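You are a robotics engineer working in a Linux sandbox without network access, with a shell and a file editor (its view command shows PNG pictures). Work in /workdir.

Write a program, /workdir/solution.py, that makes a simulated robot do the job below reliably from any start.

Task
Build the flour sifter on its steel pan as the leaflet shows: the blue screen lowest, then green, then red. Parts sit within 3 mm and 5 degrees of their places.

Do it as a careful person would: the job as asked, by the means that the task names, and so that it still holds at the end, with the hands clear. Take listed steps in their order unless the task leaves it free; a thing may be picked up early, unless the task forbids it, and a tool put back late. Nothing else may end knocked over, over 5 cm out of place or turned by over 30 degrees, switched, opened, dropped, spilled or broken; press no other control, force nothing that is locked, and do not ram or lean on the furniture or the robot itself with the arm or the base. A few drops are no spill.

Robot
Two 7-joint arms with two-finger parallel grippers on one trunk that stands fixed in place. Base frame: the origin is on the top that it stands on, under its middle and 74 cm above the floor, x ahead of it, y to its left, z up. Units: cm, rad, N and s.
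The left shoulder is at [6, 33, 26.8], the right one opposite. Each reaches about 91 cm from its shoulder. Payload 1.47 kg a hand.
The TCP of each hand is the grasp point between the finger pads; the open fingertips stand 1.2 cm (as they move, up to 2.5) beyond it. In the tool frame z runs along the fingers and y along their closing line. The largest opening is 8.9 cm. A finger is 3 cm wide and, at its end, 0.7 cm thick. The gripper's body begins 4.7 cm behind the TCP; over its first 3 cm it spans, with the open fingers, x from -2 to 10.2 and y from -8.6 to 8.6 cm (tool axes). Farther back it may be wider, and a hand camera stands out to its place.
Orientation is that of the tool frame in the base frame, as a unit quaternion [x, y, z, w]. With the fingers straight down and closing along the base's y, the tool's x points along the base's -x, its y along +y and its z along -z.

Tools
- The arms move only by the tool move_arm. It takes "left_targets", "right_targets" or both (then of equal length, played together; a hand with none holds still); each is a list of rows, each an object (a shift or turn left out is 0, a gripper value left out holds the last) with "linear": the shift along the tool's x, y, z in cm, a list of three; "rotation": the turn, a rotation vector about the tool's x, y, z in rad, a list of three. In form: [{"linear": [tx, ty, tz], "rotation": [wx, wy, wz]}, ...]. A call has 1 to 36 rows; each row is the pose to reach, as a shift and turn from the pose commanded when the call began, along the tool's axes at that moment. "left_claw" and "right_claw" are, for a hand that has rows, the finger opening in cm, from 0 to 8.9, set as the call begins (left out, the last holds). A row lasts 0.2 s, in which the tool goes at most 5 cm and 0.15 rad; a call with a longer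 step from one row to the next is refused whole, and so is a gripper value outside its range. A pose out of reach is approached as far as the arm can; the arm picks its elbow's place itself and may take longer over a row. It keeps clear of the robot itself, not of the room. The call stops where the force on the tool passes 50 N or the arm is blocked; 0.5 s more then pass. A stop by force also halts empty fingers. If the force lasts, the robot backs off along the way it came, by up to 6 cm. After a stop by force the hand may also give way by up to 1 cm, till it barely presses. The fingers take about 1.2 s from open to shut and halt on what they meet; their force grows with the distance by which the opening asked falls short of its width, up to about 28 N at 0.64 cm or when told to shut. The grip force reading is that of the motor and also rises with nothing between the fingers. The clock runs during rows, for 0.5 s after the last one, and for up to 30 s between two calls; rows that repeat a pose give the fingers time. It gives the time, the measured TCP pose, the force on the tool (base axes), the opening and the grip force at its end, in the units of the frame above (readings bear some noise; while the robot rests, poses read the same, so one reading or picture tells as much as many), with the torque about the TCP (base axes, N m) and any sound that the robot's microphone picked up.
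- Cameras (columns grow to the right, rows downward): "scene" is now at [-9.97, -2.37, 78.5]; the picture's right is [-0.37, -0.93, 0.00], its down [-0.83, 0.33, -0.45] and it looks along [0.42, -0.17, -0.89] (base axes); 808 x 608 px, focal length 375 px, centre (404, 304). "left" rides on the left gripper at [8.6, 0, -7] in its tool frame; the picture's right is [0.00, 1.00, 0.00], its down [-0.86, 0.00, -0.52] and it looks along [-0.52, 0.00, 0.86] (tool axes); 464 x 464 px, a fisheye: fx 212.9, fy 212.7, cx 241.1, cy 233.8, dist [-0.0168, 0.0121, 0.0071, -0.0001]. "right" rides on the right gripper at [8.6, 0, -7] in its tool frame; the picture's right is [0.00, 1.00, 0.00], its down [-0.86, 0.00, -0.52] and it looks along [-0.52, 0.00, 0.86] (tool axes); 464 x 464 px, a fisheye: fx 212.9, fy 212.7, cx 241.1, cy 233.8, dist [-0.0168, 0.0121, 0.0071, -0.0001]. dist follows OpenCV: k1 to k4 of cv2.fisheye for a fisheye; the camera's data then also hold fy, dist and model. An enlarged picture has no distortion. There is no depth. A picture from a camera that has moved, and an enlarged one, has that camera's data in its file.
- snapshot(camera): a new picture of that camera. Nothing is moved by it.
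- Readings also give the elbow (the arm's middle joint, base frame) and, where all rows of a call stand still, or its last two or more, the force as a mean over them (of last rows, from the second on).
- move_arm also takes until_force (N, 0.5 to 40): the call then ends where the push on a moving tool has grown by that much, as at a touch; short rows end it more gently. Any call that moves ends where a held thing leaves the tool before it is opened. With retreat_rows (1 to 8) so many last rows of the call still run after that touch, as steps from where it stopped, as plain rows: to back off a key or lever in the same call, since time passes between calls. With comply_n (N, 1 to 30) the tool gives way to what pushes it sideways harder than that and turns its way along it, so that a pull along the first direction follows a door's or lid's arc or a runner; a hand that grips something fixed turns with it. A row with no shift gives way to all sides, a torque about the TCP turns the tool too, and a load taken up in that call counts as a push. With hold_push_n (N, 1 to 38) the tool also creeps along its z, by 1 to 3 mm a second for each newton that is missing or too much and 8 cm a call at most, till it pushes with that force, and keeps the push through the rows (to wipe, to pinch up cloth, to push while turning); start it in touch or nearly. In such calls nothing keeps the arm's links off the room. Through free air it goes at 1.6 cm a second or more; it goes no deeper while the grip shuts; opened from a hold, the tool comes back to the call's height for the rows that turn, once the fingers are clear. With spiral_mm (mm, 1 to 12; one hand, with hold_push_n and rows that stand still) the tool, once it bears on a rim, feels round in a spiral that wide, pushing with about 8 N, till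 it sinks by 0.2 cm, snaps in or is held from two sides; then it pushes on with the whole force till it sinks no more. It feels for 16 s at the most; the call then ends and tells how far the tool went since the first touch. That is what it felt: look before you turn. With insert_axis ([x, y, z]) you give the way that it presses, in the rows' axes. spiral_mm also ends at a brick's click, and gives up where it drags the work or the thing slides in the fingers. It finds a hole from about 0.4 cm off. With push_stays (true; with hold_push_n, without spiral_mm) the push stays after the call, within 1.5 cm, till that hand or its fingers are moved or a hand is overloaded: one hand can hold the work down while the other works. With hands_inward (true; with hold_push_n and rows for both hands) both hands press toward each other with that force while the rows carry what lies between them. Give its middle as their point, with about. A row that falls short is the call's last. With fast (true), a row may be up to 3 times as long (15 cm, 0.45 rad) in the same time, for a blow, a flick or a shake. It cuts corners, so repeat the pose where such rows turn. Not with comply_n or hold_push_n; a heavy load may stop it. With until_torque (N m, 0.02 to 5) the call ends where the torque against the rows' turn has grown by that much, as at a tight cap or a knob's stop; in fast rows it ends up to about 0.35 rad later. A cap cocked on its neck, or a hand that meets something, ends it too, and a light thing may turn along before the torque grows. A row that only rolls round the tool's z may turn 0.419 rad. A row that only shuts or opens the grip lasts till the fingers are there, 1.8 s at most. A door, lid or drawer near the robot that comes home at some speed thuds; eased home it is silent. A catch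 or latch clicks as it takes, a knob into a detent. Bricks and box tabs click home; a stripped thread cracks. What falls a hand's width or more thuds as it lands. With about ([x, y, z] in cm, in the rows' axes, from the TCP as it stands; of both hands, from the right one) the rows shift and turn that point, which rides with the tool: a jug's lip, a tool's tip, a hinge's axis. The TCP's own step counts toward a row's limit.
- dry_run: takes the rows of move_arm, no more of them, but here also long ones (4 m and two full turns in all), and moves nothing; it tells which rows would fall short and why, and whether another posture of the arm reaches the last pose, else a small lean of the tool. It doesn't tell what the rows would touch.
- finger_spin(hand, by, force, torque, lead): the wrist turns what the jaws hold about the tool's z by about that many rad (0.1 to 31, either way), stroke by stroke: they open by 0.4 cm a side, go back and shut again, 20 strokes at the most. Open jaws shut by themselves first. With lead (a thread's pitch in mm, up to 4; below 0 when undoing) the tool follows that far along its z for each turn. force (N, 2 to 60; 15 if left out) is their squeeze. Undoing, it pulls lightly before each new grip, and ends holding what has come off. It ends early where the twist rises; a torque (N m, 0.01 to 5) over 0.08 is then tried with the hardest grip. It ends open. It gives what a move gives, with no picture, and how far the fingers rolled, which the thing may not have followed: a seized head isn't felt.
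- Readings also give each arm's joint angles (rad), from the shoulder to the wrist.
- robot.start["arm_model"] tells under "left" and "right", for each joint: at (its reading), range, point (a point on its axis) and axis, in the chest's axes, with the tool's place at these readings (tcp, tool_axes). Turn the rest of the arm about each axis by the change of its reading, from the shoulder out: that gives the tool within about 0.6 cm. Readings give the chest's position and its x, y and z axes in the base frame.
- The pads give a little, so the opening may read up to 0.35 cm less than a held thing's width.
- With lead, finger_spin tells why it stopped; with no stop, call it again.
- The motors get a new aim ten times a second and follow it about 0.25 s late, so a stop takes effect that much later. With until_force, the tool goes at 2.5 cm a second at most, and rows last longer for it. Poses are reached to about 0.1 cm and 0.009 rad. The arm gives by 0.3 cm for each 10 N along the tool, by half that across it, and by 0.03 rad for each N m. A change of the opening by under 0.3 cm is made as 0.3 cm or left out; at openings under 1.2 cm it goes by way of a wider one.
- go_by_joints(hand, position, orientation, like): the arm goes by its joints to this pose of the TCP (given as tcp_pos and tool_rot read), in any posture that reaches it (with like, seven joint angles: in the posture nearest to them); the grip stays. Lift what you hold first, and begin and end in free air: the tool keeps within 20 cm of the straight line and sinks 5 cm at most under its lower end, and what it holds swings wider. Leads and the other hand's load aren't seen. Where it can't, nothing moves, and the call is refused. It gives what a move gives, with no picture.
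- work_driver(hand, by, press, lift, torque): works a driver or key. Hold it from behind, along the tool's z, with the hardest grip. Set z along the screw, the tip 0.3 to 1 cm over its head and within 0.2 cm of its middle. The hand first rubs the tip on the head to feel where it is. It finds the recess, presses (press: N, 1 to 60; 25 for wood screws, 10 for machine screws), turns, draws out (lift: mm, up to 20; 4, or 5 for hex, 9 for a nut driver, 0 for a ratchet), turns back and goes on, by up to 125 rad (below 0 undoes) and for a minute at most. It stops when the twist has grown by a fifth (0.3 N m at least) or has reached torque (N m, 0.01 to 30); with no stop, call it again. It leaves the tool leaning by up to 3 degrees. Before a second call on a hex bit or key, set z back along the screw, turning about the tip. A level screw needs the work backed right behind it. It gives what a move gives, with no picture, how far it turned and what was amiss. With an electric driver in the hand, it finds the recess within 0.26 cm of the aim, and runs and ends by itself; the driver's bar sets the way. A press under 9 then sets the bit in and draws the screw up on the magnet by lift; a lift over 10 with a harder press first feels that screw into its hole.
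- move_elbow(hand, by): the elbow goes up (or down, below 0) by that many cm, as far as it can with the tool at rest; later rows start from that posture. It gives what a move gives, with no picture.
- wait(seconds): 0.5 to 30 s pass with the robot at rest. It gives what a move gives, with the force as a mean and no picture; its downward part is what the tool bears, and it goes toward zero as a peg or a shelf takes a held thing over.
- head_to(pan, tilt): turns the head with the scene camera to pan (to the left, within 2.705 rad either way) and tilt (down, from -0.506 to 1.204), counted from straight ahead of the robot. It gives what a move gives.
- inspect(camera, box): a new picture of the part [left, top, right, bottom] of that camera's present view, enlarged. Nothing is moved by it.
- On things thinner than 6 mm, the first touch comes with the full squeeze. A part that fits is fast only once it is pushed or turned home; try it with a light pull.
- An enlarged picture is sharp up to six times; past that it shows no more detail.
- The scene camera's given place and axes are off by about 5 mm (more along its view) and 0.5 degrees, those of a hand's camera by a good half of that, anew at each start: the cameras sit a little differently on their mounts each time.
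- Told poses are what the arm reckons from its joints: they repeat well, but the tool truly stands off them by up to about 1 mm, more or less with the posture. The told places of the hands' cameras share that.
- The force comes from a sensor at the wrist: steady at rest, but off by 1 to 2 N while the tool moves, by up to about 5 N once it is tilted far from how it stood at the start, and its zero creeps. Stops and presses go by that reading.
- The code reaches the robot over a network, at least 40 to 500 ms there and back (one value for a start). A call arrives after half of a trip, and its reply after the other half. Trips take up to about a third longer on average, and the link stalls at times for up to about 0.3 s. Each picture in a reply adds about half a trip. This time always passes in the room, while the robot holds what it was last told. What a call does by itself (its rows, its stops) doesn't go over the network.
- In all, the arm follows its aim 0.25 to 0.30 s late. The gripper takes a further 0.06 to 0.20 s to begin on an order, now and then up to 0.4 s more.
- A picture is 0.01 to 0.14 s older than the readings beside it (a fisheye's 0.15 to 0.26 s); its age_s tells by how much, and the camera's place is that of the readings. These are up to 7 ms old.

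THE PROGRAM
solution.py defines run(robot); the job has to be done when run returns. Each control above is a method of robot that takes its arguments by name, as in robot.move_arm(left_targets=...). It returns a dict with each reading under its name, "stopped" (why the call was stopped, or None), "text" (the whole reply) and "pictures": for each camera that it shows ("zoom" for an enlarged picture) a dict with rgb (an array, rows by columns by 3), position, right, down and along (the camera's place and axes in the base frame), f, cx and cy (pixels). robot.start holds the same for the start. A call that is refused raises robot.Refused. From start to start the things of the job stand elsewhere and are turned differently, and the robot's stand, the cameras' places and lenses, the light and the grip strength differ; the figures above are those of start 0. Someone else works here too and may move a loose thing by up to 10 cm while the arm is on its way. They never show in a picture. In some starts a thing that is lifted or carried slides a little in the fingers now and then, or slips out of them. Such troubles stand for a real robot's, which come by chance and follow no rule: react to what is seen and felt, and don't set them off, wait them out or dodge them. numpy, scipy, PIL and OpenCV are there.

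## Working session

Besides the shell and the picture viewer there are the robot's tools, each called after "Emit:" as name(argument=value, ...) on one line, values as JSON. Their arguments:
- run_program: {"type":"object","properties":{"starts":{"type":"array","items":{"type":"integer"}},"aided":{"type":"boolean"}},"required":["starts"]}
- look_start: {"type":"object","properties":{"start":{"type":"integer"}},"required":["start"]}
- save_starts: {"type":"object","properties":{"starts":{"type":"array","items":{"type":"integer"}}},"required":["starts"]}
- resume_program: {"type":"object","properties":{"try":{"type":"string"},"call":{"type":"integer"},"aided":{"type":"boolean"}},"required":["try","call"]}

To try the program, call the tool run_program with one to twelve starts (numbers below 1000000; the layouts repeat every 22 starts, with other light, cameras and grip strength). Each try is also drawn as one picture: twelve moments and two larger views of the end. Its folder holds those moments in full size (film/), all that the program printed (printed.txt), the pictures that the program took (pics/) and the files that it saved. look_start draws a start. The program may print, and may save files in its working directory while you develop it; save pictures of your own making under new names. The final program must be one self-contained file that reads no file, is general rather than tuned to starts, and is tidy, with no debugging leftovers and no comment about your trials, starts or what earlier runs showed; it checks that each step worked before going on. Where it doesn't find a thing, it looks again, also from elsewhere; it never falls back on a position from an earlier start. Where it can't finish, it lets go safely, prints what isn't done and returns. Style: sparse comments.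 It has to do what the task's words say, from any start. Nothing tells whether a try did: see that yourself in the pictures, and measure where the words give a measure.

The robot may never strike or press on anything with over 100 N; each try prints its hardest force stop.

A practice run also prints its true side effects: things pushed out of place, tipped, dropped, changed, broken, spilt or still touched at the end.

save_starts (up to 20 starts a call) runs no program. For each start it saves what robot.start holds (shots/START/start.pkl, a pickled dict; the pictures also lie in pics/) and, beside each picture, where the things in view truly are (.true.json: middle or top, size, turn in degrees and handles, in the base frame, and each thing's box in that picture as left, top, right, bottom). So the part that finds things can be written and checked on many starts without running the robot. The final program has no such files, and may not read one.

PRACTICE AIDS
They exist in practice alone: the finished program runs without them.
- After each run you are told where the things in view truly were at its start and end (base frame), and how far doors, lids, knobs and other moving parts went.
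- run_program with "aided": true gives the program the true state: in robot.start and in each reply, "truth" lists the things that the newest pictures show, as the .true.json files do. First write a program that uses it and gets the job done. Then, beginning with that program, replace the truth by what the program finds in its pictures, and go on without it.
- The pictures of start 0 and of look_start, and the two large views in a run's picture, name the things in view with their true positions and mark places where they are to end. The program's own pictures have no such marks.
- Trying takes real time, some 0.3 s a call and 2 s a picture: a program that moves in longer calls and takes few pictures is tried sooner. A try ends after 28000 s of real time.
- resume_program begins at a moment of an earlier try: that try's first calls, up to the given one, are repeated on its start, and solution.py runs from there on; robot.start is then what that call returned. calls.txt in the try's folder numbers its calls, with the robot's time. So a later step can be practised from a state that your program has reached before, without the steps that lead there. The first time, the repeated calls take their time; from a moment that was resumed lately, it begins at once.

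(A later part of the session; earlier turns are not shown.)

View /workdir/m.png

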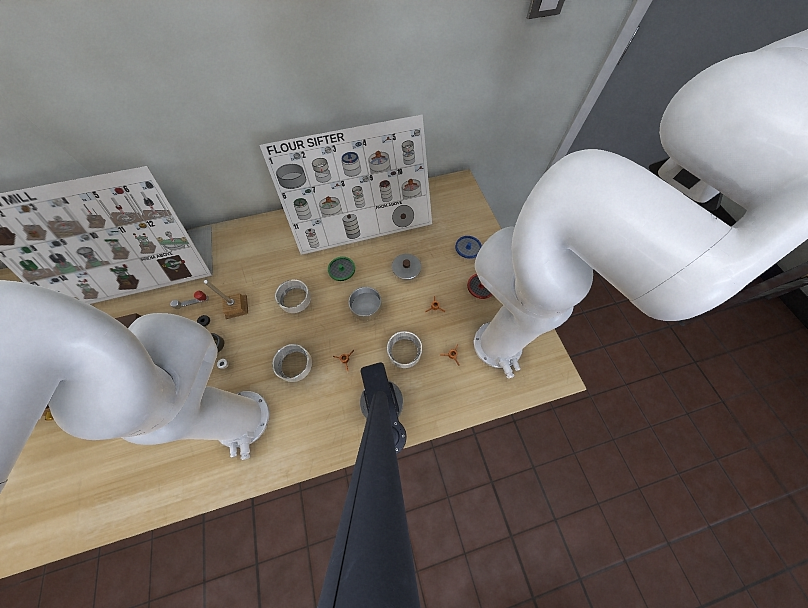

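```bash
cd /workdir; cat > dev/aided.py <<'E'
import numpy as np, cv2, pickle
from scipy.spatial.transform import Rotation as Rot
np.set_printoptions(precision=2, suppress=True, linewidth=200)

TIP = 2.5
SIGN = dict(left=1, right=-1)
BASE = {s: np.array([6.0, 33.0 * g]) for s, g in SIGN.items()}
KINDS = dict(
    pan=dict(r=4.4, top=3.6),
    frame=dict(r=4.4, top=4.0, tip=2.2, off=4.12, width=0.56, wide=3.0, free=2.0),
    screen=dict(r=4.0, top=2.2, tip=0.8, off=0.0, width=1.18, wide=3.2, free=2.3),
    sweeper=dict(r=3.3, top=1.6, tip=0.75, off=0.0, width=2.07, wide=4.0, free=3.0),
    lid=dict(r=4.4, top=3.0, tip=1.45, off=0.0, width=2.2, wide=4.4, free=3.6))

def wrap(a): return (a + np.pi) % (2 * np.pi) - np.pi
def attitude(yaw, lean=0.0):
    return Rot.from_euler('z', yaw + np.pi) * Rot.from_euler('y', np.pi + lean)
def project(pic, P):
    d = np.asarray(P, float) - pic['position']
    x, y, z = d @ pic['right'], d @ pic['down'], d @ pic['along']
    if pic.get('model') == 'fisheye':
        r = np.hypot(x, y); t = np.arctan2(r, z); k = pic['dist']
        td = t * (1 + k[0] * t**2 + k[1] * t**4 + k[2] * t**6 + k[3] * t**8)
        s = td / np.maximum(r, 1e-9)
        return np.stack([pic['cx'] + pic['f'] * x * s, pic['cy'] + pic['fy'] * y * s], -1)
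    return np.stack([pic['cx'] + pic['f'] * x / z, pic['cy'] + pic.get('fy', pic['f']) * y / z], -1)

def box(x0, x1, y0, y1, z0, z1, step=1.7):
    g = [np.linspace(a, b, max(2, int((b - a) / step) + 1)) for a, b in ((x0, x1), (y0, y1), (z0, z1))]
    return np.stack(np.meshgrid(*g), -1).reshape(-1, 3)
def hand_points(o):
    h = o / 2
    half = np.vstack([box(-1.6, 1.6, h, h + 0.7, 1.6, 2.5), box(-1.6, 1.6, h, h + 1.5, -2, 1.6), box(-1.4, 1.4, h + 2, 5.4 + 0.4 * o, -6, -2.8)])
    t = np.linspace(0, 2 * np.pi, 12, endpoint=False)
    wrist = np.vstack([np.c_[5 * np.cos(t), 5 * np.sin(t), 0 * t + z] for z in (-14, -19, -24)])
    return np.vstack([half, half * [1, -1, 1], box(-2.6, 2.6, -5.2, 5.2, -4.6, -4.6), box(-3.6, 3.6, -5.2, 5.2, -10, -10), box(-5.8, -3.3, -1.8, 1.8, -12, -8), box(7.5, 11, -1.6, 1.6, -9.5, -6.6), box(3.5, 7.5, -.5, .5, -10, -10), wrist])

class Arm:
    def __init__(s, robot, side):
        s.r, s.side = robot, side
        s.read(robot.start); s.parked = False
    def read(s, o):
        s.last = o; k = s.side
        s.p = np.array(o[k + '_tcp_pos'], float); s.R = Rot.from_quat(o[k + '_tool_rot'])
        s.o = o[k + '_opening']; s.F = np.array(o[k + '_wrist_force']); s.g = o[k + '_grip_force']
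        return o
    def azimuth(s, p):
        d = np.asarray(p)[:2] - BASE[s.side]
        return SIGN[s.side] * (wrap(SIGN[s.side] * np.arctan2(d[1], d[0]) - 0.5) + 0.5)
    def pose(s):
        y, z = s.R.apply([0, 1, 0]), s.R.apply([0, 0, 1])
        yaw = np.arctan2(y[1], y[0]) + np.pi / 2
        th = s.azimuth(s.p); yaw = th + wrap(yaw - th)
        return np.r_[s.p, yaw, np.arcsin(z[0] * np.cos(yaw) + z[1] * np.sin(yaw))]
    def rows(s, poses):
        inv = s.R.inv()
        return [dict(linear=inv.apply(q[:3] - s.p).tolist(), rotation=(inv * attitude(*q[3:])).as_rotvec().tolist()) for q in poses]
    def go(s, *way, step=4.0, claw=None, **kw):
        poses = trace([s.pose(), *way], step, 0.13)
        while len(poses):
            n = min(36, int(np.sum(np.cumsum(np.abs(poses[:, 3] - s.pose()[3]) > 2.8) == 0)))
            a = {s.side + '_targets': s.rows(poses[:n])}
            if claw is not None: a[s.side + '_claw'] = claw
            o = s.read(s.r.move_arm(**a, **kw)); last = poses[n - 1]; poses = poses[n:]
            if o['stopped']: return False
            if np.linalg.norm(s.p - last[:3]) > 0.6:
                print('SHORT', s.p, last, o['text'][-300:]); return False
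        return True
    def grip(s, w):
        s.read(s.r.move_arm(**{s.side + '_targets': [dict(linear=[0, 0, 0])], s.side + '_claw': w}))
    def reaches(s, way):
        poses = trace([s.pose(), *way], 14, 0.7)
        rows = s.rows(poses)
        for i in range(1, len(rows)):
            w, v = np.array(rows[i]['rotation']), np.array(rows[i - 1]['rotation'])
            if np.linalg.norm(w - v) > np.pi: rows[i]['rotation'] = (w * (1 - 2 * np.pi / np.linalg.norm(w))).tolist()
        try: t = s.r.dry_run(**{s.side + '_targets': rows})['text']
        except s.r.Refused as e: t = str(e)
        if not t.startswith('every'): print('  dry', s.side, t[:200])
        return t.startswith('every')
    def polar(s, deg, r, z):
        th = SIGN[s.side] * np.radians(deg)
        return np.r_[BASE[s.side] + r * np.array([np.cos(th), np.sin(th)]), z, th, 0]
    def park(s):
        if s.parked: return
        q = s.pose(); q[2] = max(q[2], 24)
        d = np.degrees(SIGN[s.side] * s.azimuth(q))
        s.go(q, *[s.polar(a, r, 30) for a, r in ((-20, 36), (20, 38), (60, 42), (100, 48), (140, 48)) if a > d + 5]); s.parked = True
    def unpark(s):
        if not s.parked: return
        s.go(*[s.polar(a, r, 30) for a, r in ((100, 46), (60, 42), (20, 38), (-15, 34))]); s.parked = False
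    def zoom(s, P, rad):
        pic = dict(s.r.start['pictures'][s.side])
        pic.update(position=s.p + s.R.apply([8.6,0,-7]), right=s.R.apply([0,1,0]), down=s.R.apply([-.856,0,-.517]), along=s.R.apply([-.517,0,.856]))
        u, v = project(pic, P); w = 213 * rad / np.linalg.norm(np.array(P) - pic['position'])
        return s.r.inspect(camera=s.side, box=[int(max(0,u - w)), int(max(0,v - w)), int(min(464,u + w)), int(min(464,v + w))])

def trace(way, step, turn):
    out = []
    for a, b in zip(way, way[1:]):
        a, b = np.asarray(a, float), np.asarray(b, float)
        n = max(1, int(np.ceil(max(np.linalg.norm(b[:3] - a[:3]) / step, np.linalg.norm(b[3:] - a[3:]) / turn))))
        out += [a + (b - a) * (i + 1) / n for i in range(n)]
    return np.array(out)

NAMES = {'sifter pan': 'pan', 'sieve frame': 'frame', 'fine screen': 'blue', 'medium screen': 'green', 'coarse screen': 'red', 'sweeper': 'sweeper', 'sifter lid': 'lid'}
def kind(n): return 'screen' if n in ('blue', 'green', 'red') else n
def things(o):
    out = []
    for t in o.get('truth', []):
        if t['name'] in NAMES:
            c = np.array(t['centre'], float); n = NAMES[t['name']]
            if n == 'sweeper': c[:2] -= 0.81 * np.array([np.cos(np.radians(t['yaw'])), np.sin(np.radians(t['yaw']))])
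            c[2] = t['foot_top_z'][0]
            out.append((n, c, t['tilt']))
    return out

def run(robot):
    A = {s: Arm(robot, s) for s in SIGN}
    cnt = [0]
    def keep(tag, o, a=None, **kw):
        pic = dict(list(o['pictures'].values())[0]); pic.update(truth=o['truth'], **kw)
        if a: pic.update(tcp=a.p, quat=a.R.as_quat(), opening=a.o, side=a.side)
        pic['rgb'] = cv2.imencode('.png', pic['rgb'])[1]
        cnt[0] += 1; pickle.dump(pic, open(f'd{cnt[0]:03d}_{tag}.pkl', 'wb')); return things(o)
    extra = [(np.array(t['centre'][:2]), 1.0, 15) for t in robot.start['truth'] if t['name'] == 'spindle']
    leaf = [t['centre'] for t in robot.start['truth'] if 'flour sifter leaflet' == t['name']][0]
    for s, a in A.items():
        d = a.R.inv().apply(np.array([min(a.p[0], 40), a.p[1], 33]) - a.p); n = int(np.linalg.norm(d) / 4) + 1
        a.read(robot.move_arm(**{s + '_targets': [dict(linear=list(d * (i + 1) / n)) for i in range(n)], s + '_claw': 4}))
        q = a.polar(25, 38, 32)
        a.read(robot.go_by_joints(hand=s, position=list(q[:3]), orientation=list(attitude(q[3]).as_quat()), like=[-.44, -.35, 0, 2.2, 0, 1.3, 0]))
        a.park(); print(a.last[s + '_joint angles'])
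    robot.head_to(pan=-0.05, tilt=1.05)
    def survey():
        T = keep('scene', robot.snapshot(camera='scene'))
        keep('scenez', robot.inspect(camera='scene', box=[180, 140, 660, 480]))
        return T
    T = survey()
    allT = {(n, tuple(np.round(c / 3))): (n, c, t) for n, c, t in things(robot.start) + T}
    loose = []
    for n, c, t in T + things(robot.start):
        if all(np.linalg.norm(c - k[1]) > 3 for k in loose): loose.append([n, c])
    pan = [k for k in loose if k[0] == 'pan'][0]; loose = [k for k in loose if k is not pan]
    stack, top = pan[1][:2], 3.6
    def clearance(q, pts, skip=None):
        P = q[:3] + attitude(*q[3:]).apply(pts)
        obs = [(k[1][:2], KINDS[kind(k[0])]['r'], KINDS[kind(k[0])]['top']) for k in loose if k is not skip] + extra + [(np.zeros(2), 4.5, 60)] + [(b, 6.5, 35) for b in BASE.values()]
        if skip is not None: obs.append((stack, 4.4, top))
        d = min(np.maximum(np.linalg.norm(P[:, :2] - c, axis=1) - r, P[:, 2] - h).min() for c, r, h in obs)
        return min(d, np.maximum((leaf[0] - 9.65 - P[:, 0]) * 0.85 + P[:, 2] * 0.52, np.abs(P[:, 1] - leaf[1]) - 21).min())
    active = None
    steps = []
    for i, c in enumerate(('blue', 'green', 'red')):
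        z = 3.0 + 3.4 * i
        steps += [('frame', z, z + 4), (c, z + 0.9, z + 4), ('sweeper', z + 1.3, z + 4)]
    steps.append(('lid', 13.2, 16.2))
    for name, seat, newtop in steps:
      K = KINDS[kind(name)]
      for attempt in range(5):
        pts = hand_points(K['wide']); cands = []
        for k in loose:
            if k[0] != name: continue
            for s, a in A.items():
                for yaw in np.radians(np.arange(0, 360, 20)):
                    for off in ({K['off'], -K['off']}):
                        for lean in (0, -0.35) if not off else (0,):
                            R = attitude(yaw, lean)
                            p = np.r_[k[1][:2], K['tip'] + (0.25 if lean else 0) + max(0, k[1][2])] - R.apply([0, off, TIP])
                            th = a.azimuth(p); phi = wrap(yaw - th)
                            w = p - R.apply([0, 0, 24.7]); r = np.linalg.norm(w[:2] - BASE[s])
                            if abs(phi) > 2.3 or not 18.5 < r < 66 or np.linalg.norm(w[:2] - BASE['left' if s == 'right' else 'right']) < 17: continue
                            q = np.r_[p, th + phi, lean]
                            cl = clearance(q, pts, k)
                            cands.append((min(cl, 2.5) * 2 - 0.6 * abs(phi) - 3 * bool(lean) - 0.05 * abs(r - 38) + 0.5 * (a is active), cl, k, a, q, off))
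        cands.sort(key=lambda c: -c[0]); ok = False
        high = max(top, 8) + 5
        for sc, cl, k, a, q, off in cands[:25]:
            if a is not active:
                if active: active.park()
                a.unpark(); active = a
            up = a.pose(); up[2] = max(up[2], high)
            over = q.copy(); over[2] = high
            best = None
            for yaw in q[3] + np.radians(np.arange(-120, 121, 15)):
                R = attitude(yaw, q[4]); p = np.r_[stack, seat + K['tip']] - R.apply([0, off, TIP]); e = np.r_[p, yaw, q[4]]
                side = e.copy(); side[:2] -= 5.5 * np.array([np.cos(yaw), np.sin(yaw)]); side[2] = top + 2 + q[2]
                phi = yaw - a.azimuth(p); r = max(np.linalg.norm(v[:2] - BASE[a.side]) for v in (side, e))
                if abs(phi) > 2.3 or r > 68: continue
                v = 2 * min(3, clearance(e, pts), clearance(side, pts)) - .5 * abs(yaw - q[3]) - 0.4 * abs(phi) - 0.1 * max(0, r - 58)
                if best is None or v > best[0]: best = (v, e, side)
            if best is None: continue
            _, e, side = best; lift = q.copy(); lift[2] = side[2]
            if a.reaches([up, over, q, lift, side, np.r_[e[:2], side[2], e[3:]], e]): ok = True; break
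        if not ok: print('NO PLAN', name); return
        print(f'== {name} try {attempt} {a.side} at', k[1], 'q', q, 'off', off, 'clear %.1f' % cl, 'place', e)
        look = q.copy(); look[2] = q[2] + K['top'] - K['tip'] + 4.5
        a.go(up, over, look, claw=K['wide'])
        T = keep('look_' + name, a.zoom(k[1] + [0, 0, K['top'] / 2], K['r'] + 1.8), a, P=k[1].copy(), top=top)
        if cnt[0] % 2: keep('fish', robot.snapshot(camera=a.side), a, top=top)
        m = [t for t in T if t[0] == name and np.linalg.norm(t[1] - k[1]) < 1.5]
        if not m:
            print('MOVED', name, k[1]); a.go(over); a.park(); active = None
            T = survey(); print(T)
            T = [t for t in T if t[0] != 'pan' and np.linalg.norm(t[1][:2] - stack) > 3]
            loose = [[n, c] for n, c, t in T] + [j for j in loose if j is not k and j[1][1] < -30 and all(np.linalg.norm(j[1] - t[1]) > 3 for t in T)]
            continue
        q[:2] += m[0][1][:2] - k[1][:2]; k[1] = m[0][1]
        pre = q.copy(); pre[2] += K['top'] - K['tip'] + 1
        a.go(pre)
        if not a.go(q, step=0.5, until_force=4): print('BUMP', a.p, a.F); a.go(over); continue
        a.grip(0); print('  shut', a.o, a.g, a.p)
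        hold = a.R.inv().apply(k[1] - a.p)
        def held(tag):
            T = keep(tag + '_' + name, a.zoom(a.p + a.R.apply(hold) + [0, 0, K['top'] / 2], K['r'] + 1.3), a, hold=hold, top=top)
            m = [t for t in T if t[0] == name and np.linalg.norm(t[1] - a.p - a.R.apply(hold)) < 3]
            if not m or abs(a.o - K['width']) > 0.15: print('  LOST' if not m else '  WIDTH', tag, a.o, a.g, T, [l for l in a.last['text'].split('\n') if not l.startswith(('left','right','chest','head','time'))])
            if not m: return None
            h = a.R.inv().apply(m[0][1] - a.p); print('  ' + tag, h, 'tilt', m[0][2], 'o', a.o, 'SLID' if np.linalg.norm(h - hold) > .2 or m[0][2] > 1 else ''); return h
        lift = q.copy(); lift[2] = side[2]
        a.go(q + [0, 0, 2, 0, 0]); h = held('lift')
        if h is not None: a.go(lift, side); h = held('held')
        if h is None:
            a.grip(K['wide']); a.park(); active = None
            T = survey(); print(T)
            T = [t for t in T if t[0] != 'pan' and np.linalg.norm(t[1][:2] - stack) > 3]
            loose = [[n, c] for n, c, t in T] + [j for j in loose if j is not k and j[1][1] < -30 and all(np.linalg.norm(j[1] - t[1]) > 3 for t in T)]
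            continue
        T = keep('stack_' + name, a.zoom(np.r_[stack, top - 1], 6.2), a, hold=h, top=top, P=np.r_[stack, top])
        m = sorted([t for t in T if t[0] in (('blue', 'green', 'red') if name == 'sweeper' else ('pan', 'frame')) and np.linalg.norm(t[1][:2] - stack) < 3 and t[1][2] < top - 1], key=lambda t: -t[1][2])
        if m: stack = m[0][1][:2]
        else: print('STACK MOVED', T)
        e[:3] = np.r_[stack, seat] - attitude(*e[3:]).apply(h)
        entry = top - seat if name != 'sweeper' else 1.8
        a.go(np.r_[e[:2], side[2], e[3:]], e + [0, 0, entry + 0.6, 0, 0])
        a.go(e + [0, 0, entry + 0.4, 0, 0])
        a.go(e - [0, 0, 0.6, 0, 0], step=0.3, until_force=4)
        print('  seat', (a.p + a.R.apply(h)) - np.r_[stack, seat], a.F, a.o)
        a.grip(K['free'])
        a.go(np.r_[a.p[:2], newtop + TIP + 5, e[3:]])
        T = keep('after_' + name, a.zoom(np.r_[stack, newtop - 1], 6.2), a, top=newtop, P=np.r_[stack, newtop])
        print('  stack', [(t[0], t[1], t[2]) for t in T if np.linalg.norm(t[1][:2] - stack) < 3 and t[1][2] > seat - 3.5])
        loose = [j for j in loose if j is not k]; top = newtop
        break
    active.park(); survey()
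E
cp dev/aided.py solution.py
```

```text
(no output)
```

Emit:
run_program(starts=[1], aided=true)

```text
start 1: the program ran to its end; ended at 285 s after 212 calls; force stops 0; side effects: none; picture: runs/007_start1/film.png
truly, at the start (base frame, cm): sifter pan middle [41.8, 5.8, 1.8], turned -1.0 degrees; sieve frame middle [24.6, 12.0, 2.0], turned 87.0 degrees; fine screen middle [29.6, -8.1, 1.1], turned 80.0 degrees; sweeper middle [44.7, 16.9, 0.8], turned 58.0 degrees; sieve frame middle [13.5, -13.4, 2.0], turned 167.0 degrees; medium screen middle [23.1, 26.8, 1.1], turned 49.0 degrees; sweeper middle [47.4, -19.4, 0.8], turned 119.0 degrees; sieve frame middle [42.0, 30.9, 2.0], turned -154.0 degrees; coarse screen middle [31.5, -27.7, 1.1], turned -99.0 degrees; sweeper middle [28.8, 2.4, 0.8], turned 172.0 degrees; sifter lid middle [46.6, -6.7, 1.5], turned -84.0 degrees; flour sifter leaflet middle [63.4, 2.0, 13.3], turned -90.0 degrees; spindle middle [41.5, 42.8, 8.1], turned -90.0 degrees; light switch rocker middle [73.4, -50.0, 45.3], turned to 7.0 degrees (shut -7.0, open 7.0); spindle holder middle [41.5, 42.8, 1.5], turned -90.0 degrees
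truly, at the end (base frame, cm): sifter pan middle [41.8, 5.8, 1.8], turned -1.0 degrees; sieve frame middle [41.8, 5.9, 8.2], turned 85.0 degrees; sieve frame middle [41.8, 6.0, 11.5], turned 167.0 degrees; sieve frame middle [41.8, 5.8, 4.9], turned -168.0 degrees; sifter lid middle [41.8, 6.0, 14.3], turned -84.0 degrees
truly, parts that move: light switch rocker turns from -7 (shut) to 7 (open) degrees: 7 at the start, 7 to 7 on the way, 7 at the end
tilt 0 o 1.2 
  held [ 0.06 -0.01  3.22] tilt 0 o 1.2 
  seat [-0.02  0.08 -0.14] [-0.2  0.1  0.3] 1.2
  stack [('frame', array([41.9,  5.9,  6.2]), 0), ('blue', array([41.9,  5.9,  3.9]), 0), ('green', array([41.8,  5.9,  7.2]), 0), ('sweeper', array([42.02,  5.81,  4.3 ]), 0)]
== sweeper try 0 right at [29.6   2.29  0.  ] q [29.6   2.29  3.25  1.05  0.  ] off 0.0 clear 2.8 place [41.9   5.9  10.95  1.05  0.  ]
  shut 2.04 27.6 [29.56  2.33  3.25]
  lift [0.11 0.06 3.24] tilt 0 o 2.04 
  held [0.07 0.11 3.29] tilt 0 o 2.04 
  seat [ 0.    0.04 -0.21] [-0.3  0.   0.1] 2.04
  stack [('frame', array([41.8,  5.9,  6.2]), 0), ('green', array([41.7,  6. ,  7.2]), 0), ('sweeper', array([41.92,  5.81,  4.3 ]), 0), ('sweeper', array([41.7 ,  5.89,  7.6 ]), 0)]
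== frame try 0 right at [ 13.5 -13.4   0. ] q [  9.44 -12.68   4.7    1.4    0.  ] off 4.12 clear 5.1 place [37.74  6.62 14.5   1.4   0.  ]
  shut 0.52 27.1 [  9.45 -12.62   4.72]
  lift [-0.09  4.06  4.72] tilt 1 o 0.52 
  held [-0.09  4.13  4.82] tilt 1 o 0.52 
  seat [ 0.08  0.07 -0.39] [-0.4 -0.5  2.6] 0.52
  stack [('frame', array([41.8,  6. ,  9.5]), 0), ('green', array([41.7,  6. ,  7.2]), 0), ('sweeper', array([41.8 ,  5.99,  7.6 ]), 0)]
== red try 0 right at [ 31.5 -27.7   0. ] q [ 31.5  -27.7    3.3    0.35   0.  ] off 0.0 clear 12.2 place [41.8   5.9  14.    0.35  0.  ]
  shut 1.2 27.9 [ 31.52 -27.68   3.24]
  lift [ 0.07 -0.    3.21] tilt 0 o 1.2 
  held [-0.01  0.1   3.32] tilt 0 o 1.2 
  seat [ 0.   -0.02 -0.32] [0.  0.2 0.2] 1.2
  stack [('frame', array([41.8,  6. ,  9.5]), 0), ('red', array([41.8,  6.1, 10.5]), 0), ('sweeper', array([41.8 ,  5.99,  7.6 ]), 0)]
== sweeper try 0 left at [44.27 16.21  0.  ] q [44.7  16.96  3.35  1.05 -0.35] off 0.0 clear 3.9 place [42.23  6.74 14.2   1.05 -0.35]
  shut 2.0 27.7 [44.71 16.97  3.31]
  lift [0.27 0.   3.42] tilt 0 o 2.0 
  held [ 0.37 -0.02  3.4 ] tilt 0 o 2.0 
  seat [ 0.06 -0.01 -0.32] [0.3 0.2 0.6] 2.0
  stack [('sweeper', array([41.77,  6.01, 10.9 ]), 0), ('frame', array([41.8,  6. ,  9.5]), 0), ('red', array([41.8,  6.1, 10.5]), 0)]
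== lid try 0 left at [46.6 -6.7  0. ] q [46.6  -6.7   3.95 -0.7   0.  ] off 0.0 clear 3.4 place [41.8   6.1  17.15 -0.7   0.  ]
  shut 2.2 27.3 [46.6  -6.66  4.04]
  lift [0.06 0.01 4.07] tilt 1 o 2.2 
  held [0.05 0.03 4.18] tilt 0 o 2.2 
  seat [ 0.03 -0.   -0.55] [0.7 0.4 1.5] 2.2
  stack [('sweeper', array([41.77,  6.01, 10.9 ]), 0), ('red', array([41.8,  6.1, 10.5]), 0), ('lid', array([41.8,  6. , 12.8]), 0)]
```

```bash
cd /workdir; python3 - <<'E'
s=open('dev/aided.py').read()
s=s.replace("z = 3.0 + 3.4 * i","z = 2.9 + 3.3 * i").replace("z + 0.9, z + 4), ('sweeper', z + 1.3","z + 1.0, z + 4), ('sweeper', z + 1.4").replace("('lid', 13.2, 16.2)","('lid', 12.8, 15.8)")
s=s.replace("TIP = 2.5\n","TIP = 2.5\nimport builtins\ndef print(*a):\n    with open('log.txt','a') as f: builtins.print(*a, file=f)\n",1)
open('dev/aided.py','w').write(s)
E
cp dev/aided.py solution.py; ls runs/007_start1 | head -20; du -sh runs/007_start1; df -h . | tail -1
```

```text
calls.txt
d001_scene.pkl
d002_scenez.pkl
d003_look_frame.pkl
d004_fish.pkl
d005_lift_frame.pkl
d006_held_frame.pkl
d007_stack_frame.pkl
d008_after_frame.pkl
d009_look_blue.pkl
d010_fish.pkl
d011_scene.pkl
d012_scenez.pkl
d013_look_blue.pkl
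d014_fish.pkl
d015_lift_blue.pkl
d016_held_blue.pkl
d017_stack_blue.pkl
d018_after_blue.pkl
d019_look_sweeper.pkl
46M	runs/007_start1
/dev/vda        252G  1.6G   80G   2% /
```

Emit:
run_program(starts=[0,2,3,6,10,11,15,17], aided=true)

```text
start 0: the program ran to its end; ended at 323 s after 208 calls; force stops 0; side effects: none; picture: runs/008_start0/film.png
truly, at the start (base frame, cm): sifter pan middle [36.4, -22.3, 1.8], turned -92.0 degrees; sieve frame middle [11.9, -6.0, 2.0], turned -95.0 degrees; fine screen middle [34.2, -33.4, 1.1], turned -4.0 degrees; sweeper middle [43.8, 2.6, 0.8], turned 51.0 degrees; sieve frame middle [19.4, -48.2, 2.0], turned 2.0 degrees; medium screen middle [46.1, -11.7, 1.1], turned -91.0 degrees; sweeper middle [38.8, -55.5, 0.8], turned 158.0 degrees; sieve frame middle [24.8, 1.8, 2.0], turned 161.0 degrees; coarse screen middle [31.4, -45.6, 1.1], turned -91.0 degrees; sweeper middle [22.2, -23.4, 0.8], turned 32.0 degrees; sifter lid middle [46.0, -34.3, 1.5], turned -66.0 degrees; spindle middle [41.5, 17.8, 8.1], turned -90.0 degrees; flour sifter leaflet middle [63.4, -23.0, 13.3], turned -90.0 degrees; spindle holder middle [41.5, 17.8, 1.5], turned -90.0 degrees; ring burr middle [31.8, 24.0, 1.2], turned -90.0 degrees; setting ring middle [39.5, 26.5, 0.5], turned -90.0 degrees
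truly, at the end (base frame, cm): sifter pan middle [36.4, -22.3, 1.8], turned -92.0 degrees; sieve frame middle [36.4, -22.3, 4.9], turned -78.0 degrees; sweeper middle [37.0, -21.7, 8.4], turned 50.0 degrees; sieve frame middle [36.4, -22.3, 11.5], turned 1.0 degrees; medium screen middle [36.5, -22.3, 8.3], turned -91.0 degrees; sieve frame middle [36.4, -22.3, 8.2], turned 161.0 degrees; sweeper middle [37.1, -22.0, 11.7], turned 31.0 degrees; sifter lid middle [36.4, -22.3, 14.3], turned -66.0 degrees

start 2: the program ran to its end; ended at 311 s after 203 calls; force stops 0; side effects: none; picture: runs/008_start2/film.png
truly, at the start (base frame, cm): sifter pan middle [26.6, -2.1, 1.8], turned 50.0 degrees; sieve frame middle [15.4, 19.2, 2.0], turned -176.0 degrees; fine screen middle [37.2, -36.9, 1.1], turned 127.0 degrees; sweeper middle [12.7, 6.6, 0.8], turned -179.0 degrees; sieve frame middle [10.9, -8.8, 2.0], turned -5.0 degrees; medium screen middle [40.4, 2.1, 1.1], turned -137.0 degrees; sweeper middle [6.0, -20.7, 0.8], turned -167.0 degrees; sieve frame middle [34.1, 16.5, 2.0], turned -124.0 degrees; coarse screen middle [23.4, -35.5, 1.1], turned -49.0 degrees; sweeper middle [21.8, -20.8, 0.8], turned -15.0 degrees; sifter lid middle [35.7, -16.6, 1.5], turned -78.0 degrees; flour sifter leaflet middle [58.4, -8.0, 13.3], turned -90.0 degrees
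truly, at the end (base frame, cm): sifter pan middle [26.6, -2.1, 1.8], turned 50.0 degrees; sieve frame middle [26.7, -2.1, 8.2], turned -178.0 degrees; sieve frame middle [26.7, -2.1, 4.9], turned -3.0 degrees; medium screen middle [26.8, -2.0, 8.3], turned -137.0 degrees; sieve frame middle [26.7, -2.1, 11.5], turned -123.0 degrees; sweeper middle [27.5, -2.2, 8.4], turned -15.0 degrees; sifter lid middle [26.7, -2.0, 14.3], turned -78.0 degrees
truly, parts that move: light switch rocker turns from -7 (shut) to 7 (open) degrees: 7 at the start, 7 to 7 on the way, 7 at the end

start 3: the program ran to its end; ended at 346 s after 210 calls; force stops 0; side effects: none; picture: runs/008_start3/film.png
truly, at the start (base frame, cm): sifter pan middle [45.2, -18.5, 1.8], turned 12.0 degrees; sieve frame middle [25.8, 14.3, 2.0], turned 84.0 degrees; fine screen middle [19.2, 2.5, 1.1], turned 116.0 degrees; sweeper middle [36.3, 23.3, 0.8], turned 60.0 degrees; sieve frame middle [32.7, 2.4, 2.0], turned 161.0 degrees; medium screen middle [59.1, 27.9, 1.1], turned 100.0 degrees; sweeper middle [33.3, -11.2, 0.8], turned -7.0 degrees; sieve frame middle [24.8, 32.0, 2.0], turned -63.0 degrees; coarse screen middle [21.2, -16.5, 1.1], turned 61.0 degrees; sweeper middle [42.4, 14.1, 0.8], turned -105.0 degrees; sifter lid middle [46.9, 2.0, 1.5], turned 163.0 degrees; flour sifter leaflet middle [63.7, 0.3, 13.3], turned -90.0 degrees; light switch rocker middle [73.4, -50.0, 45.3], turned to 7.0 degrees (shut -7.0, open 7.0); spindle middle [41.5, 42.8, 8.1], turned -90.0 degrees
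truly, at the end (base frame, cm): sifter pan middle [45.2, -18.5, 1.8], turned 12.0 degrees; sieve frame middle [45.2, -18.6, 8.2], turned 87.0 degrees; sieve frame middle [45.1, -18.6, 4.9], turned 161.0 degrees; sweeper middle [46.0, -18.8, 11.7], turned -7.0 degrees; sieve frame middle [45.2, -18.6, 11.5], turned -63.0 degrees; coarse screen middle [45.3, -18.6, 11.6], turned 61.0 degrees; sifter lid middle [45.3, -18.6, 14.3], turned 163.0 degrees; flour bin middle [27.6, 84.5, 2.3], turned -90.0 degrees; bush middle [24.5, 58.5, 0.9], turned -90.0 degrees; cone burr middle [30.8, 57.5, 1.3], turned -90.0 degrees; spacer middle [24.5, 52.5, 0.5], turned -90.0 degrees; thumb nut middle [38.0, 58.0, 0.7], turned -90.0 degrees; hopper middle [39.0, 93.5, 2.3], turned -90.0 degrees; bush middle [25.5, 46.5, 0.9], turned -90.0 degrees; ring burr middle [31.8, 49.0, 1.2], turned -90.0 degrees
truly, parts that move: light switch rocker turns from -7 (shut) to 7 (open) degrees: 7 at the start, 7 to 7 on the way, 7 at the end

start 6: the program ran to its end; ended at 311 s after 213 calls; force stops 0; side effects: none; picture: runs/008_start6/film.png
truly, at the start (base frame, cm): sifter pan middle [27.6, 3.0, 1.8], turned 89.0 degrees; sieve frame middle [10.0, 10.3, 2.0], turned -101.0 degrees; fine screen middle [28.7, -8.1, 1.1], turned -99.0 degrees; sweeper middle [48.2, 32.3, 0.8], turned -166.0 degrees; sieve frame middle [13.7, -4.8, 2.0], turned -149.0 degrees; medium screen middle [32.5, 16.2, 1.1], turned -114.0 degrees; sweeper middle [36.5, -26.6, 0.8], turned 169.0 degrees; sieve frame middle [21.6, 35.4, 2.0], turned 78.0 degrees; coarse screen middle [12.4, -20.6, 1.1], turned -41.0 degrees; sweeper middle [22.3, 20.2, 0.8], turned -11.0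 degrees; sifter lid middle [42.9, 0.1, 1.5], turned -98.0 degrees; flour sifter leaflet middle [58.5, 1.8, 13.3], turned -90.0 degrees; spindle middle [36.5, 42.8, 8.1], turned -90.0 degrees; spindle holder middle [36.5, 42.8, 1.5], turned -90.0 degrees
truly, at the end (base frame, cm): sifter pan middle [27.6, 3.0, 1.8], turned 89.0 degrees; sieve frame middle [27.5, 3.0, 8.2], turned -99.0 degrees; sieve frame middle [27.5, 3.0, 4.9], turned -149.0 degrees; sieve frame middle [27.5, 3.0, 11.5], turned 78.0 degrees; sweeper middle [28.4, 2.8, 11.7], turned -12.0 degrees; sifter lid middle [27.5, 2.9, 14.3], turned -99.0 degrees
truly, parts that move: light switch rocker turns from -7 (shut) to 7 (open) degrees: 7 at the start, 7 to 7 on the way, 7 at the end

start 10: the program ran to its end; ended at 256 s after 207 calls; force stops 0; side effects: none; picture: runs/008_start10/film.png
truly, at the start (base frame, cm): sifter pan middle [26.6, 6.0, 1.8], turned -48.0 degrees; sieve frame middle [5.8, 16.5, 2.0], turned -24.0 degrees; fine screen middle [27.5, -13.3, 1.1], turned -63.0 degrees; sweeper middle [18.9, 18.5, 0.8], turned 26.0 degrees; sieve frame middle [12.8, -11.7, 2.0], turned -2.0 degrees; medium screen middle [40.8, 13.6, 1.1], turned -147.0 degrees; sweeper middle [37.9, -19.6, 0.8], turned -179.0 degrees; sieve frame middle [39.3, 30.0, 2.0], turned 94.0 degrees; coarse screen middle [29.1, -27.2, 1.1], turned 174.0 degrees; sweeper middle [13.6, -1.7, 0.8], turned -167.0 degrees; sifter lid middle [43.5, -5.0, 1.5], turned -90.0 degrees; flour sifter leaflet middle [58.4, 2.0, 13.3], turned -90.0 degrees; spindle middle [36.5, 42.8, 8.1], turned -90.0 degrees
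truly, at the end (base frame, cm): sifter pan middle [26.6, 6.0, 1.8], turned -48.0 degrees; sieve frame middle [26.6, 6.1, 11.5], turned -24.0 degrees; sweeper middle [27.3, 6.5, 11.7], turned 25.0 degrees; sieve frame middle [26.6, 6.0, 8.2], turned -2.0 degrees; medium screen middle [26.5, 5.9, 8.3], turned -147.0 degrees; sieve frame middle [26.6, 5.9, 4.9], turned 95.0 degrees; sifter lid middle [26.5, 6.1, 14.3], turned -90.0 degrees
truly, parts that move: light switch rocker turns from -7 (shut) to 7 (open) degrees: 7 at the start, 7 to 7 on the way, 7 at the end

start 11: the program ran to its end; ended at 284 s after 199 calls; force stops 0; side effects: none; picture: runs/008_start11/film.png
truly, at the start (base frame, cm): sifter pan middle [27.7, 5.4, 1.8], turned 86.0 degrees; sieve frame middle [16.4, 6.5, 2.0], turned 85.0 degrees; fine screen middle [41.7, -7.5, 1.1], turned -65.0 degrees; sweeper middle [20.2, 16.6, 0.8], turned -74.0 degrees; sieve frame middle [15.9, -7.1, 2.0], turned -108.0 degrees; medium screen middle [35.5, 22.1, 1.1], turned -176.0 degrees; sweeper middle [38.9, -29.4, 0.8], turned -96.0 degrees; sieve frame middle [22.5, 33.7, 2.0], turned 15.0 degrees; coarse screen middle [28.2, -32.2, 1.1], turned 15.0 degrees; sweeper middle [19.8, -21.4, 0.8], turned 136.0 degrees; sifter lid middle [40.7, 6.0, 1.5], turned -34.0 degrees; flour sifter leaflet middle [58.5, 5.2, 13.3], turned -90.0 degrees; light switch rocker middle [68.4, -50.0, 45.3], turned to 7.0 degrees (shut -7.0, open 7.0); spindle middle [36.5, 42.8, 8.1], turned -90.0 degrees
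truly, at the end (base frame, cm): sifter pan middle [27.7, 5.4, 1.8], turned 85.0 degrees; sieve frame middle [27.7, 5.4, 4.9], turned 26.0 degrees; sweeper middle [28.0, 4.7, 11.7], turned -73.0 degrees; sieve frame middle [27.7, 5.4, 8.2], turned -109.0 degrees; medium screen middle [27.7, 5.4, 8.3], turned -176.0 degrees; sieve frame middle [27.7, 5.4, 11.5], turned 15.0 degrees; sweeper middle [27.1, 6.0, 8.4], turned 136.0 degrees; sifter lid middle [27.7, 5.3, 14.3], turned -34.0 degrees
truly, parts that move: light switch rocker turns from -7 (shut) to 7 (open) degrees: 7 at the start, 7 to 7 on the way, 7 at the end

start 15: the program ran to its end; ended at 300 s after 217 calls; force stops 0; side effects: none; picture: runs/008_start15/film.png
truly, at the start (base frame, cm): sifter pan middle [34.1, -3.1, 1.8], turned -92.0 degrees; sieve frame middle [21.0, 10.0, 2.0], turned 113.0 degrees; fine screen middle [33.9, -19.8, 1.1], turned -31.0 degrees; sweeper middle [19.6, 25.7, 0.8], turned 166.0 degrees; sieve frame middle [17.8, -12.0, 2.0], turned 69.0 degrees; medium screen middle [37.6, 10.6, 1.1], turned -79.0 degrees; sweeper middle [15.2, -25.1, 0.8], turned -163.0 degrees; sieve frame middle [38.9, 25.4, 2.0], turned -169.0 degrees; coarse screen middle [36.2, -34.6, 1.1], turned -99.0 degrees; sweeper middle [47.3, 3.3, 0.8], turned -93.0 degrees; sifter lid middle [47.5, -8.4, 1.5], turned -86.0 degrees; flour sifter leaflet middle [63.9, -3.0, 13.3], turned -89.0 degrees; light switch rocker middle [73.4, -55.0, 45.3], turned to 7.0 degrees (shut -7.0, open 7.0)
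truly, at the end (base frame, cm): sifter pan middle [34.1, -3.1, 1.8], turned -92.0 degrees; sieve frame middle [34.2, -3.0, 8.2], turned 112.0 degrees; sweeper middle [33.5, -2.9, 8.4], turned 165.0 degrees; sieve frame middle [34.3, -3.0, 11.5], turned 72.0 degrees; medium screen middle [34.2, -3.1, 8.3], turned -79.0 degrees; sweeper middle [33.6, -3.2, 11.7], turned -165.0 degrees; sieve frame middle [34.1, -3.1, 4.9], turned -173.0 degrees; sifter lid middle [34.3, -3.1, 14.3], turned -85.0 degrees
truly, parts that move: light switch rocker turns from -7 (shut) to 7 (open) degrees: 7 at the start, 7 to 7 on the way, 7 at the end

start 17: the program ran to its end; ended at 275 s after 203 calls; force stops 0; side effects: none; picture: runs/008_start17/film.png
truly, at the start (base frame, cm): sifter pan middle [29.6, 1.9, 1.8], turned -82.0 degrees; sieve frame middle [11.2, 11.3, 2.0], turned 164.0 degrees; fine screen middle [45.1, -26.1, 1.1], turned 16.0 degrees; sweeper middle [36.8, 26.3, 0.8], turned 119.0 degrees; sieve frame middle [19.4, -11.8, 2.0], turned -134.0 degrees; medium screen middle [28.2, 15.6, 1.1], turned -120.0 degrees; sweeper middle [19.3, -0.2, 0.8], turned 127.0 degrees; sieve frame middle [25.4, 29.0, 2.0], turned -85.0 degrees; coarse screen middle [40.5, -13.4, 1.1], turned -158.0 degrees; sweeper middle [48.7, 33.3, 0.8], turned 127.0 degrees; sifter lid middle [41.8, 2.3, 1.5], turned -21.0 degrees; flour sifter leaflet middle [59.1, 1.9, 13.3], turned -89.0 degrees; spindle middle [36.5, 42.8, 8.1], turned -90.0 degrees
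truly, at the end (base frame, cm): sifter pan middle [29.6, 2.0, 1.8], turned -82.0 degrees; sieve frame middle [29.6, 1.9, 4.9], turned 119.0 degrees; sieve frame middle [29.6, 1.9, 8.2], turned -133.0 degrees; sieve frame middle [29.7, 1.9, 11.5], turned -84.0 degrees; sifter lid middle [29.7, 2.0, 14.3], turned -21.0 degrees
truly, parts that move: light switch rocker turns from -7 (shut) to 7 (open) degrees: 7 at the start, 7 to 7 on the way, 7 at the end
```

```bash
cd /workdir; for f in runs/007_start1/printed.txt runs/008_*/log.txt; do echo "#### $f"; grep -E 'try [1-9]|MOVED|LOST|SLID|WIDTH|BUMP|SHORT|NO PLAN|dry' $f | cut -c1-210; done; grep -h seat runs/008_*/log.txt | awk '{print}' | cut -c1-60 | paste - - - | head -30
```

```text
#### runs/007_start1/printed.txt
MOVED blue [29.6 -8.1  0. ]
== blue try 1 right at [ 24.  -12.8   0. ] q [ 24.  -12.8   3.3   0.7   0. ] off 0.0 clear 2.6 place [41.8  5.8  7.2  0.7  0. ]
  lift [-0.08  0.1   3.26] tilt 1 o 2.04 SLID
  held [-0.07  0.09  3.29] tilt 1 o 2.04 SLID
  dry right right hand would fall short: row 3, 4, 5 (row 3: the arm would meet the other arm; short by 0.9 cm and 0.0 rad; another posture of the arm reaches the last pose)
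  dry right right hand would fall short: row 3, 4, 5 (row 3: the arm would meet the other arm; short by 1.2 cm and 0.017 rad; another posture of the arm reaches the last pose)
  dry right right hand would fall short: row 3, 4, 5 (row 3: the arm would meet the other arm; short by 0.5 cm and 0.0 rad; another posture of the arm reaches the last pose)
  dry right right hand would fall short: row 3, 4, 5 (row 3: the arm would meet the other arm; short by 1.1 cm and 0.035 rad; another posture of the arm reaches the last pose)
  dry right right hand would fall short: row 3, 5, 6 (row 3: the arm would meet the other arm; short by 2.4 cm and 0.07 rad; another posture of the arm reaches the last pose)
#### runs/008_start0/log.txt
  lift [ 0.1  -3.98  4.76] tilt 0 o 0.52 SLID
  lift [-0.03  0.09  3.16] tilt 0 o 2.09 SLID
  dry left left hand would fall short: row 5, 6, 7, 8, 9 (row 5: the arm would meet the other arm; short by 1.5 cm and 0.035 rad; another posture of the arm reaches the last pose)
  dry left left hand would fall short: row 5, 6, 7, 8, 9 (row 5: the arm would meet the other arm; short by 1.4 cm and 0.017 rad; another posture of the arm reaches the last pose)
  dry left left hand would fall short: row 5, 6, 7, 9 (row 5: the arm would meet the other arm; short by 0.7 cm and 0.017 rad; another posture of the arm reaches the last pose)
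  dry left left hand would fall short: row 5, 6, 7, 8, 9 (row 5: the arm would meet the other arm; short by 1.2 cm and 0.017 rad; another posture of the arm reaches the last pose)
  dry left left hand would fall short: row 5, 6, 7, 8, 9 (row 5: the arm would meet the other arm; short by 6.1 cm and 0.227 rad; another posture of the arm reaches the last pose)
  dry left left hand would fall short: row 5, 6, 7, 8, 9 (row 5: the arm would meet the other arm; short by 1.9 cm and 0.035 rad; another posture of the arm reaches the last pose)
  dry left left hand would fall short: row 6, 7, 10 (row 6: the arm would meet the other arm; short by 1.3 cm and 0.087 rad; another posture of the arm reaches the last pose)
  dry left left hand would fall short: row 6, 7, 8, 9, 10, 11, 12, 13, 14 (row 6: the arm would meet the other arm; short by 2.6 cm and 0.14 rad; another posture of the arm reaches the last pose)
#### runs/008_start10/log.txt
  held [-0.05 -0.12  3.24] tilt 0 o 2.07 SLID
MOVED sweeper [ 38.71 -19.59   0.  ]
== sweeper try 1 right at [ 37.41 -10.32   0.  ] q [ 37.41 -10.32   3.25   0.7    0.  ] off 0.0 clear 2.3 place [26.5   6.   10.85  0.7   0.  ]
  dry right right hand would fall short: row 3, 7 (row 3: the arm would meet the other arm; short by 0.4 cm and 0.017 rad; another posture of the arm reaches the last pose)
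  lift [ 0.09 -0.2   3.24] tilt 0 o 2.01 SLID
#### runs/008_start11/log.txt
SHORT [-14.43 -73.29  29.99] [-14.97 -72.97  30.    -2.06   0.  ] _joint angles: [-1.464, -0.112, -0.543, 1.939, -0.065, 1.297, 0.065]
#### runs/008_start15/log.txt
  LOST lift 0.0 21.1 [('pan', array([34.1, -3.1,  0. ]), 0), ('frame', array([34.1, -3.1,  6.2]), 0), ('blue', array([34.1, -3.1,  3.9]), 0), ('sweeper', array([20.39, 25.5 ,  0.  ]), 0), ('frame', array([ 17.8
== green try 1 left at [44.   7.3  0. ] q [44.   7.3  3.3 -0.7  0. ] off 0.0 clear 3.3 place [34.1 -3.1 10.5 -0.7  0. ]
#### runs/008_start17/log.txt
  held [-0.05 -0.05  3.53] tilt 0 o 1.15 SLID
  held [-0.03  0.15  3.29] tilt 0 o 2.04 SLID
#### runs/008_start2/log.txt
#### runs/008_start3/log.txt
  LOST lift 0.0 21.7 [('pan', array([ 45.2, -18.5,   0. ]), 0), ('frame', array([25.8, 14.3,  0. ]), 0), ('blue', array([19.2,  2.5,  0. ]), 0), ('sweeper', array([35.89, 22.6 ,  0.  ]), 0), ('frame', array([28
== frame try 1 left at [28.3 -0.3  0. ] q [30.95  2.86  4.7  -0.7   0.  ] off 4.12 clear 4.6 place [ 47.85 -15.34   7.6   -0.7    0.  ]
SHORT [12.91 75.05 30.11] [12.33 74.82 30.    1.4   0.  ] ght_joint angles: [-1.337, 0.005, -1.112, 1.838, 0.005, 1.304, -0.005]
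#### runs/008_start6/log.txt
  LOST lift 0.0 22.2 [('pan', array([27.6,  3. ,  0. ]), 0), ('frame', array([10. , 10.3,  0. ]), 0), ('blue', array([27.5,  3. ,  3.9]), 0), ('sweeper', array([46.08, 27.11,  0.  ]), 0), ('frame', array([27.6,
== sweeper try 1 right at [ 37.3  -26.75   0.  ] q [ 37.3  -26.75   3.25   0.35   0.  ] off 0.0 clear 5.7 place [27.6   3.    7.55  0.35  0.  ]
  lift [-0.08 -4.15  4.64] tilt 0 o 0.56 SLID
  seat [-0.02  0.    0.07] [0.  0.3 0.6] 0.52	  seat [ 0.04 -0.05 -0.07] [-0.1 -0.6  0.7] 1.2	  seat [ 0.04  0.01 -0.14] [-0.2 -0.8  0.8] 2.09
  seat [ 0.05 -0.05 -0.01] [ 0.  -0.7  0.3] 0.52	  seat [ 0.01  0.07 -0.02] [-0.4 -0.5  0.8] 1.2	  seat [ 0.04  0.08 -0.14] [ 0.2 -0.4  0.7] 2.09
  seat [0.11 0.03 0.05] [-0.2 -0.8  1. ] 0.56	  seat [-0.03  0.05 -0.01] [-0.1 -0.8  1. ] 1.2	  seat [-0.01  0.03 -0.1 ] [-0.3 -0.1  0.7] 2.04
  seat [ 0.    0.   -0.03] [ 0.  -0.2  0.5] 2.2	  seat [ 0.02 -0.06  0.01] [0.2 0.  0.6] 0.57	  seat [-0.04 -0.02 -0.07] [-0.2  0.4  0.4] 1.2
  seat [ 0.03 -0.   -0.11] [ 0.   0.1 -0.1] 2.07	  seat [0.04 0.05 0.04] [ 0.3 -0.1  0.4] 0.51	  seat [-0.   -0.02 -0.02] [-0.4  0.4  0.1] 1.2
  seat [ 0.01  0.01 -0.06] [-0.4 -0.1  0.6] 2.01	  seat [ 0.03  0.   -0.02] [-0.2 -0.3  0.9] 0.57	  seat [-0.02  0.02 -0.15] [-0.4 -0.2  0.6] 1.2
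  seat [ 0.05 -0.02 -0.13] [ 0.  -0.1  0.3] 2.01	  seat [ 0.01 -0.03 -0.11] [-0.2  0.1  0.4] 2.16	  seat [ 0.04  0.04 -0.06] [ 0.  -0.1  0.3] 0.56
  seat [-0.01  0.01 -0.07] [-0.7  0.1  0.6] 1.2	  seat [-0.01  0.1  -0.07] [-0.1  0.1  0.5] 2.08	  seat [ 0.02  0.01 -0.08] [-0.2 -0.1  0.8] 0.51
  seat [ 0.01 -0.03  0.03] [-0.1 -0.5  0.9] 1.2	  seat [ 0.08 -0.05 -0.13] [-1.  -0.3  0.5] 2.0	  seat [ 0.02 -0.02 -0.02] [-0.2  0.2  1.5] 0.51
  seat [-0.06  0.05 -0.15] [-0.1  0.1  0.4] 1.2	  seat [-0.09  0.02 -0.16] [0.  0.2 0.8] 2.08	  seat [-0.    0.05 -0.04] [0.  0.1 0.5] 2.21
  seat [0.04 0.07 0.52] [0.2 0.2 0.5] 0.51	  seat [-0.08  0.04 -0.03] [-0.8 -1.5  0.7] 1.22	  seat [-0.01  0.02 -0.03] [-0.1  0.   0.3] 2.08
  seat [ 0.05 -0.02 -0.05] [-0.3 -0.2  0.4] 0.51	  seat [ 0.05 -0.12 -0.1 ] [-0.5  0.1  0.7] 1.22	  seat [ 0.07 -0.04 -0.13] [-0.2  0.1  0.8] 2.05
  seat [-0.03  0.03  0.49] [-0.6 -0.3  0.8] 0.51	  seat [ 0.03  0.04 -0.13] [-0.2 -0.3  0.3] 1.22	  seat [ 0.02  0.08 -0.12] [-0.3 -0.1 -0.1] 2.08
  seat [ 0.   -0.01 -0.01] [-0.1 -0.2 -1.3] 2.18	  seat [0.07 0.07 0.01] [0.1 0.2 0.7] 0.56	  seat [-0.02 -0.05 -0.05] [ 0.3 -0.1  0.9] 1.2
  seat [ 0.13 -0.06 -0.08] [-0.1 -0.4 -0.1] 2.07	  seat [ 0.09 -0.09  0.02] [-0.2 -0.2  0.7] 0.56	  seat [0.07 0.02 0.28] [-0.9 -0.4  0.2] 1.15
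  seat [-0.05 -0.09 -0.37] [-0.5 -0.4  0.8] 1.99	  seat [0.05 0.07 0.01] [-0.5 -0.3  0.2] 0.56	  seat [ 0.03 -0.02 -0.08] [-0.3  0.1  0.7] 1.2
  seat [-0.   -0.07 -0.09] [-0.7 -0.4 -0.5] 2.04	  seat [ 0.01 -0.02 -0.05] [ 0.  -0.7 -0.3] 2.21	  seat [ 0.04 -0.01 -0.02] [0.  0.1 0.5] 0.55
  seat [-0.01 -0.01 -0.05] [-0.4 -0.3  0.3] 1.19	  seat [ 0.08  0.01 -0.15] [-0.4 -0.1 -0.1] 2.03	  seat [ 0.06  0.04 -0.06] [-0.6 -0.7  0.6] 0.55
  seat [-0.05  0.03 -0.05] [-0.4  0.2 -0.3] 1.19	  seat [ 0.02  0.02 -0.15] [-0.5  0.  -0.1] 2.09	  seat [-0.01 -0.03 -0.06] [0.2 0.3 1.2] 0.55
  seat [ 0.03  0.02 -0.07] [-0.1 -0.4  0.1] 1.19	  seat [ 0.03  0.03 -0.14] [-0.2  0.  -0.2] 2.03	  seat [ 0.02  0.05 -0.06] [-0.5  0.  -0.4] 2.15
  seat [-0.01 -0.04  0.01] [-0.3  0.7  0.4] 0.53	  seat [-0.05 -0.08 -0.07] [0.4 0.1 0.7] 1.22	  seat [ 0.03 -0.03 -0.05] [0.1 0.9 0.7] 2.09
  seat [0.02 0.01 0.07] [-0.3  0.4  0.8] 0.57	  seat [ 0.02 -0.03  0.03] [ 0.1 -0.3  0.8] 1.22	  seat [-0.   -0.05 -0.08] [-0.8  0.3  1.2] 2.09
  seat [ 0.02 -0.02  0.03] [-0.4  0.4  0.5] 0.53	  seat [ 0.07  0.02 -0.11] [-0.2  0.3  0.6] 1.22	  seat [ 0.07  0.   -0.17] [-0.2  0.   0.2] 2.09
  seat [0.1  0.04 0.04] [-0.5  0.   0.6] 2.17	  seat [-0.01  0.02 -0.07] [-0.3  0.6  1.1] 0.53	  seat [-0.01 -0.01  0.02] [-0.1  0.3  0.7] 1.21
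  seat [ 0.03  0.06 -0.13] [ 0.  -0.1 -0.2] 2.04	  seat [ 0.04 -0.01 -0.01] [ 0.1 -0.3  0.7] 0.56	  seat [-0.06 -0.07 -0.02] [0.  0.3 0.5] 1.21
  seat [ 0.04 -0.   -0.11] [-0.3  0.2 -0.2] 2.07	  seat [ 0.06 -0.11 -0.05] [-0.1  0.1  0.4] 0.53	  seat [ 0.08  0.04 -0.08] [-0.5 -0.2  0.7] 1.16
  seat [ 0.04 -0.01 -0.15] [-0.1 -0.5 -0.1] 2.07	  seat [ 0.04  0.09 -0.08] [-0.7 -0.1  0.2] 2.19	
```

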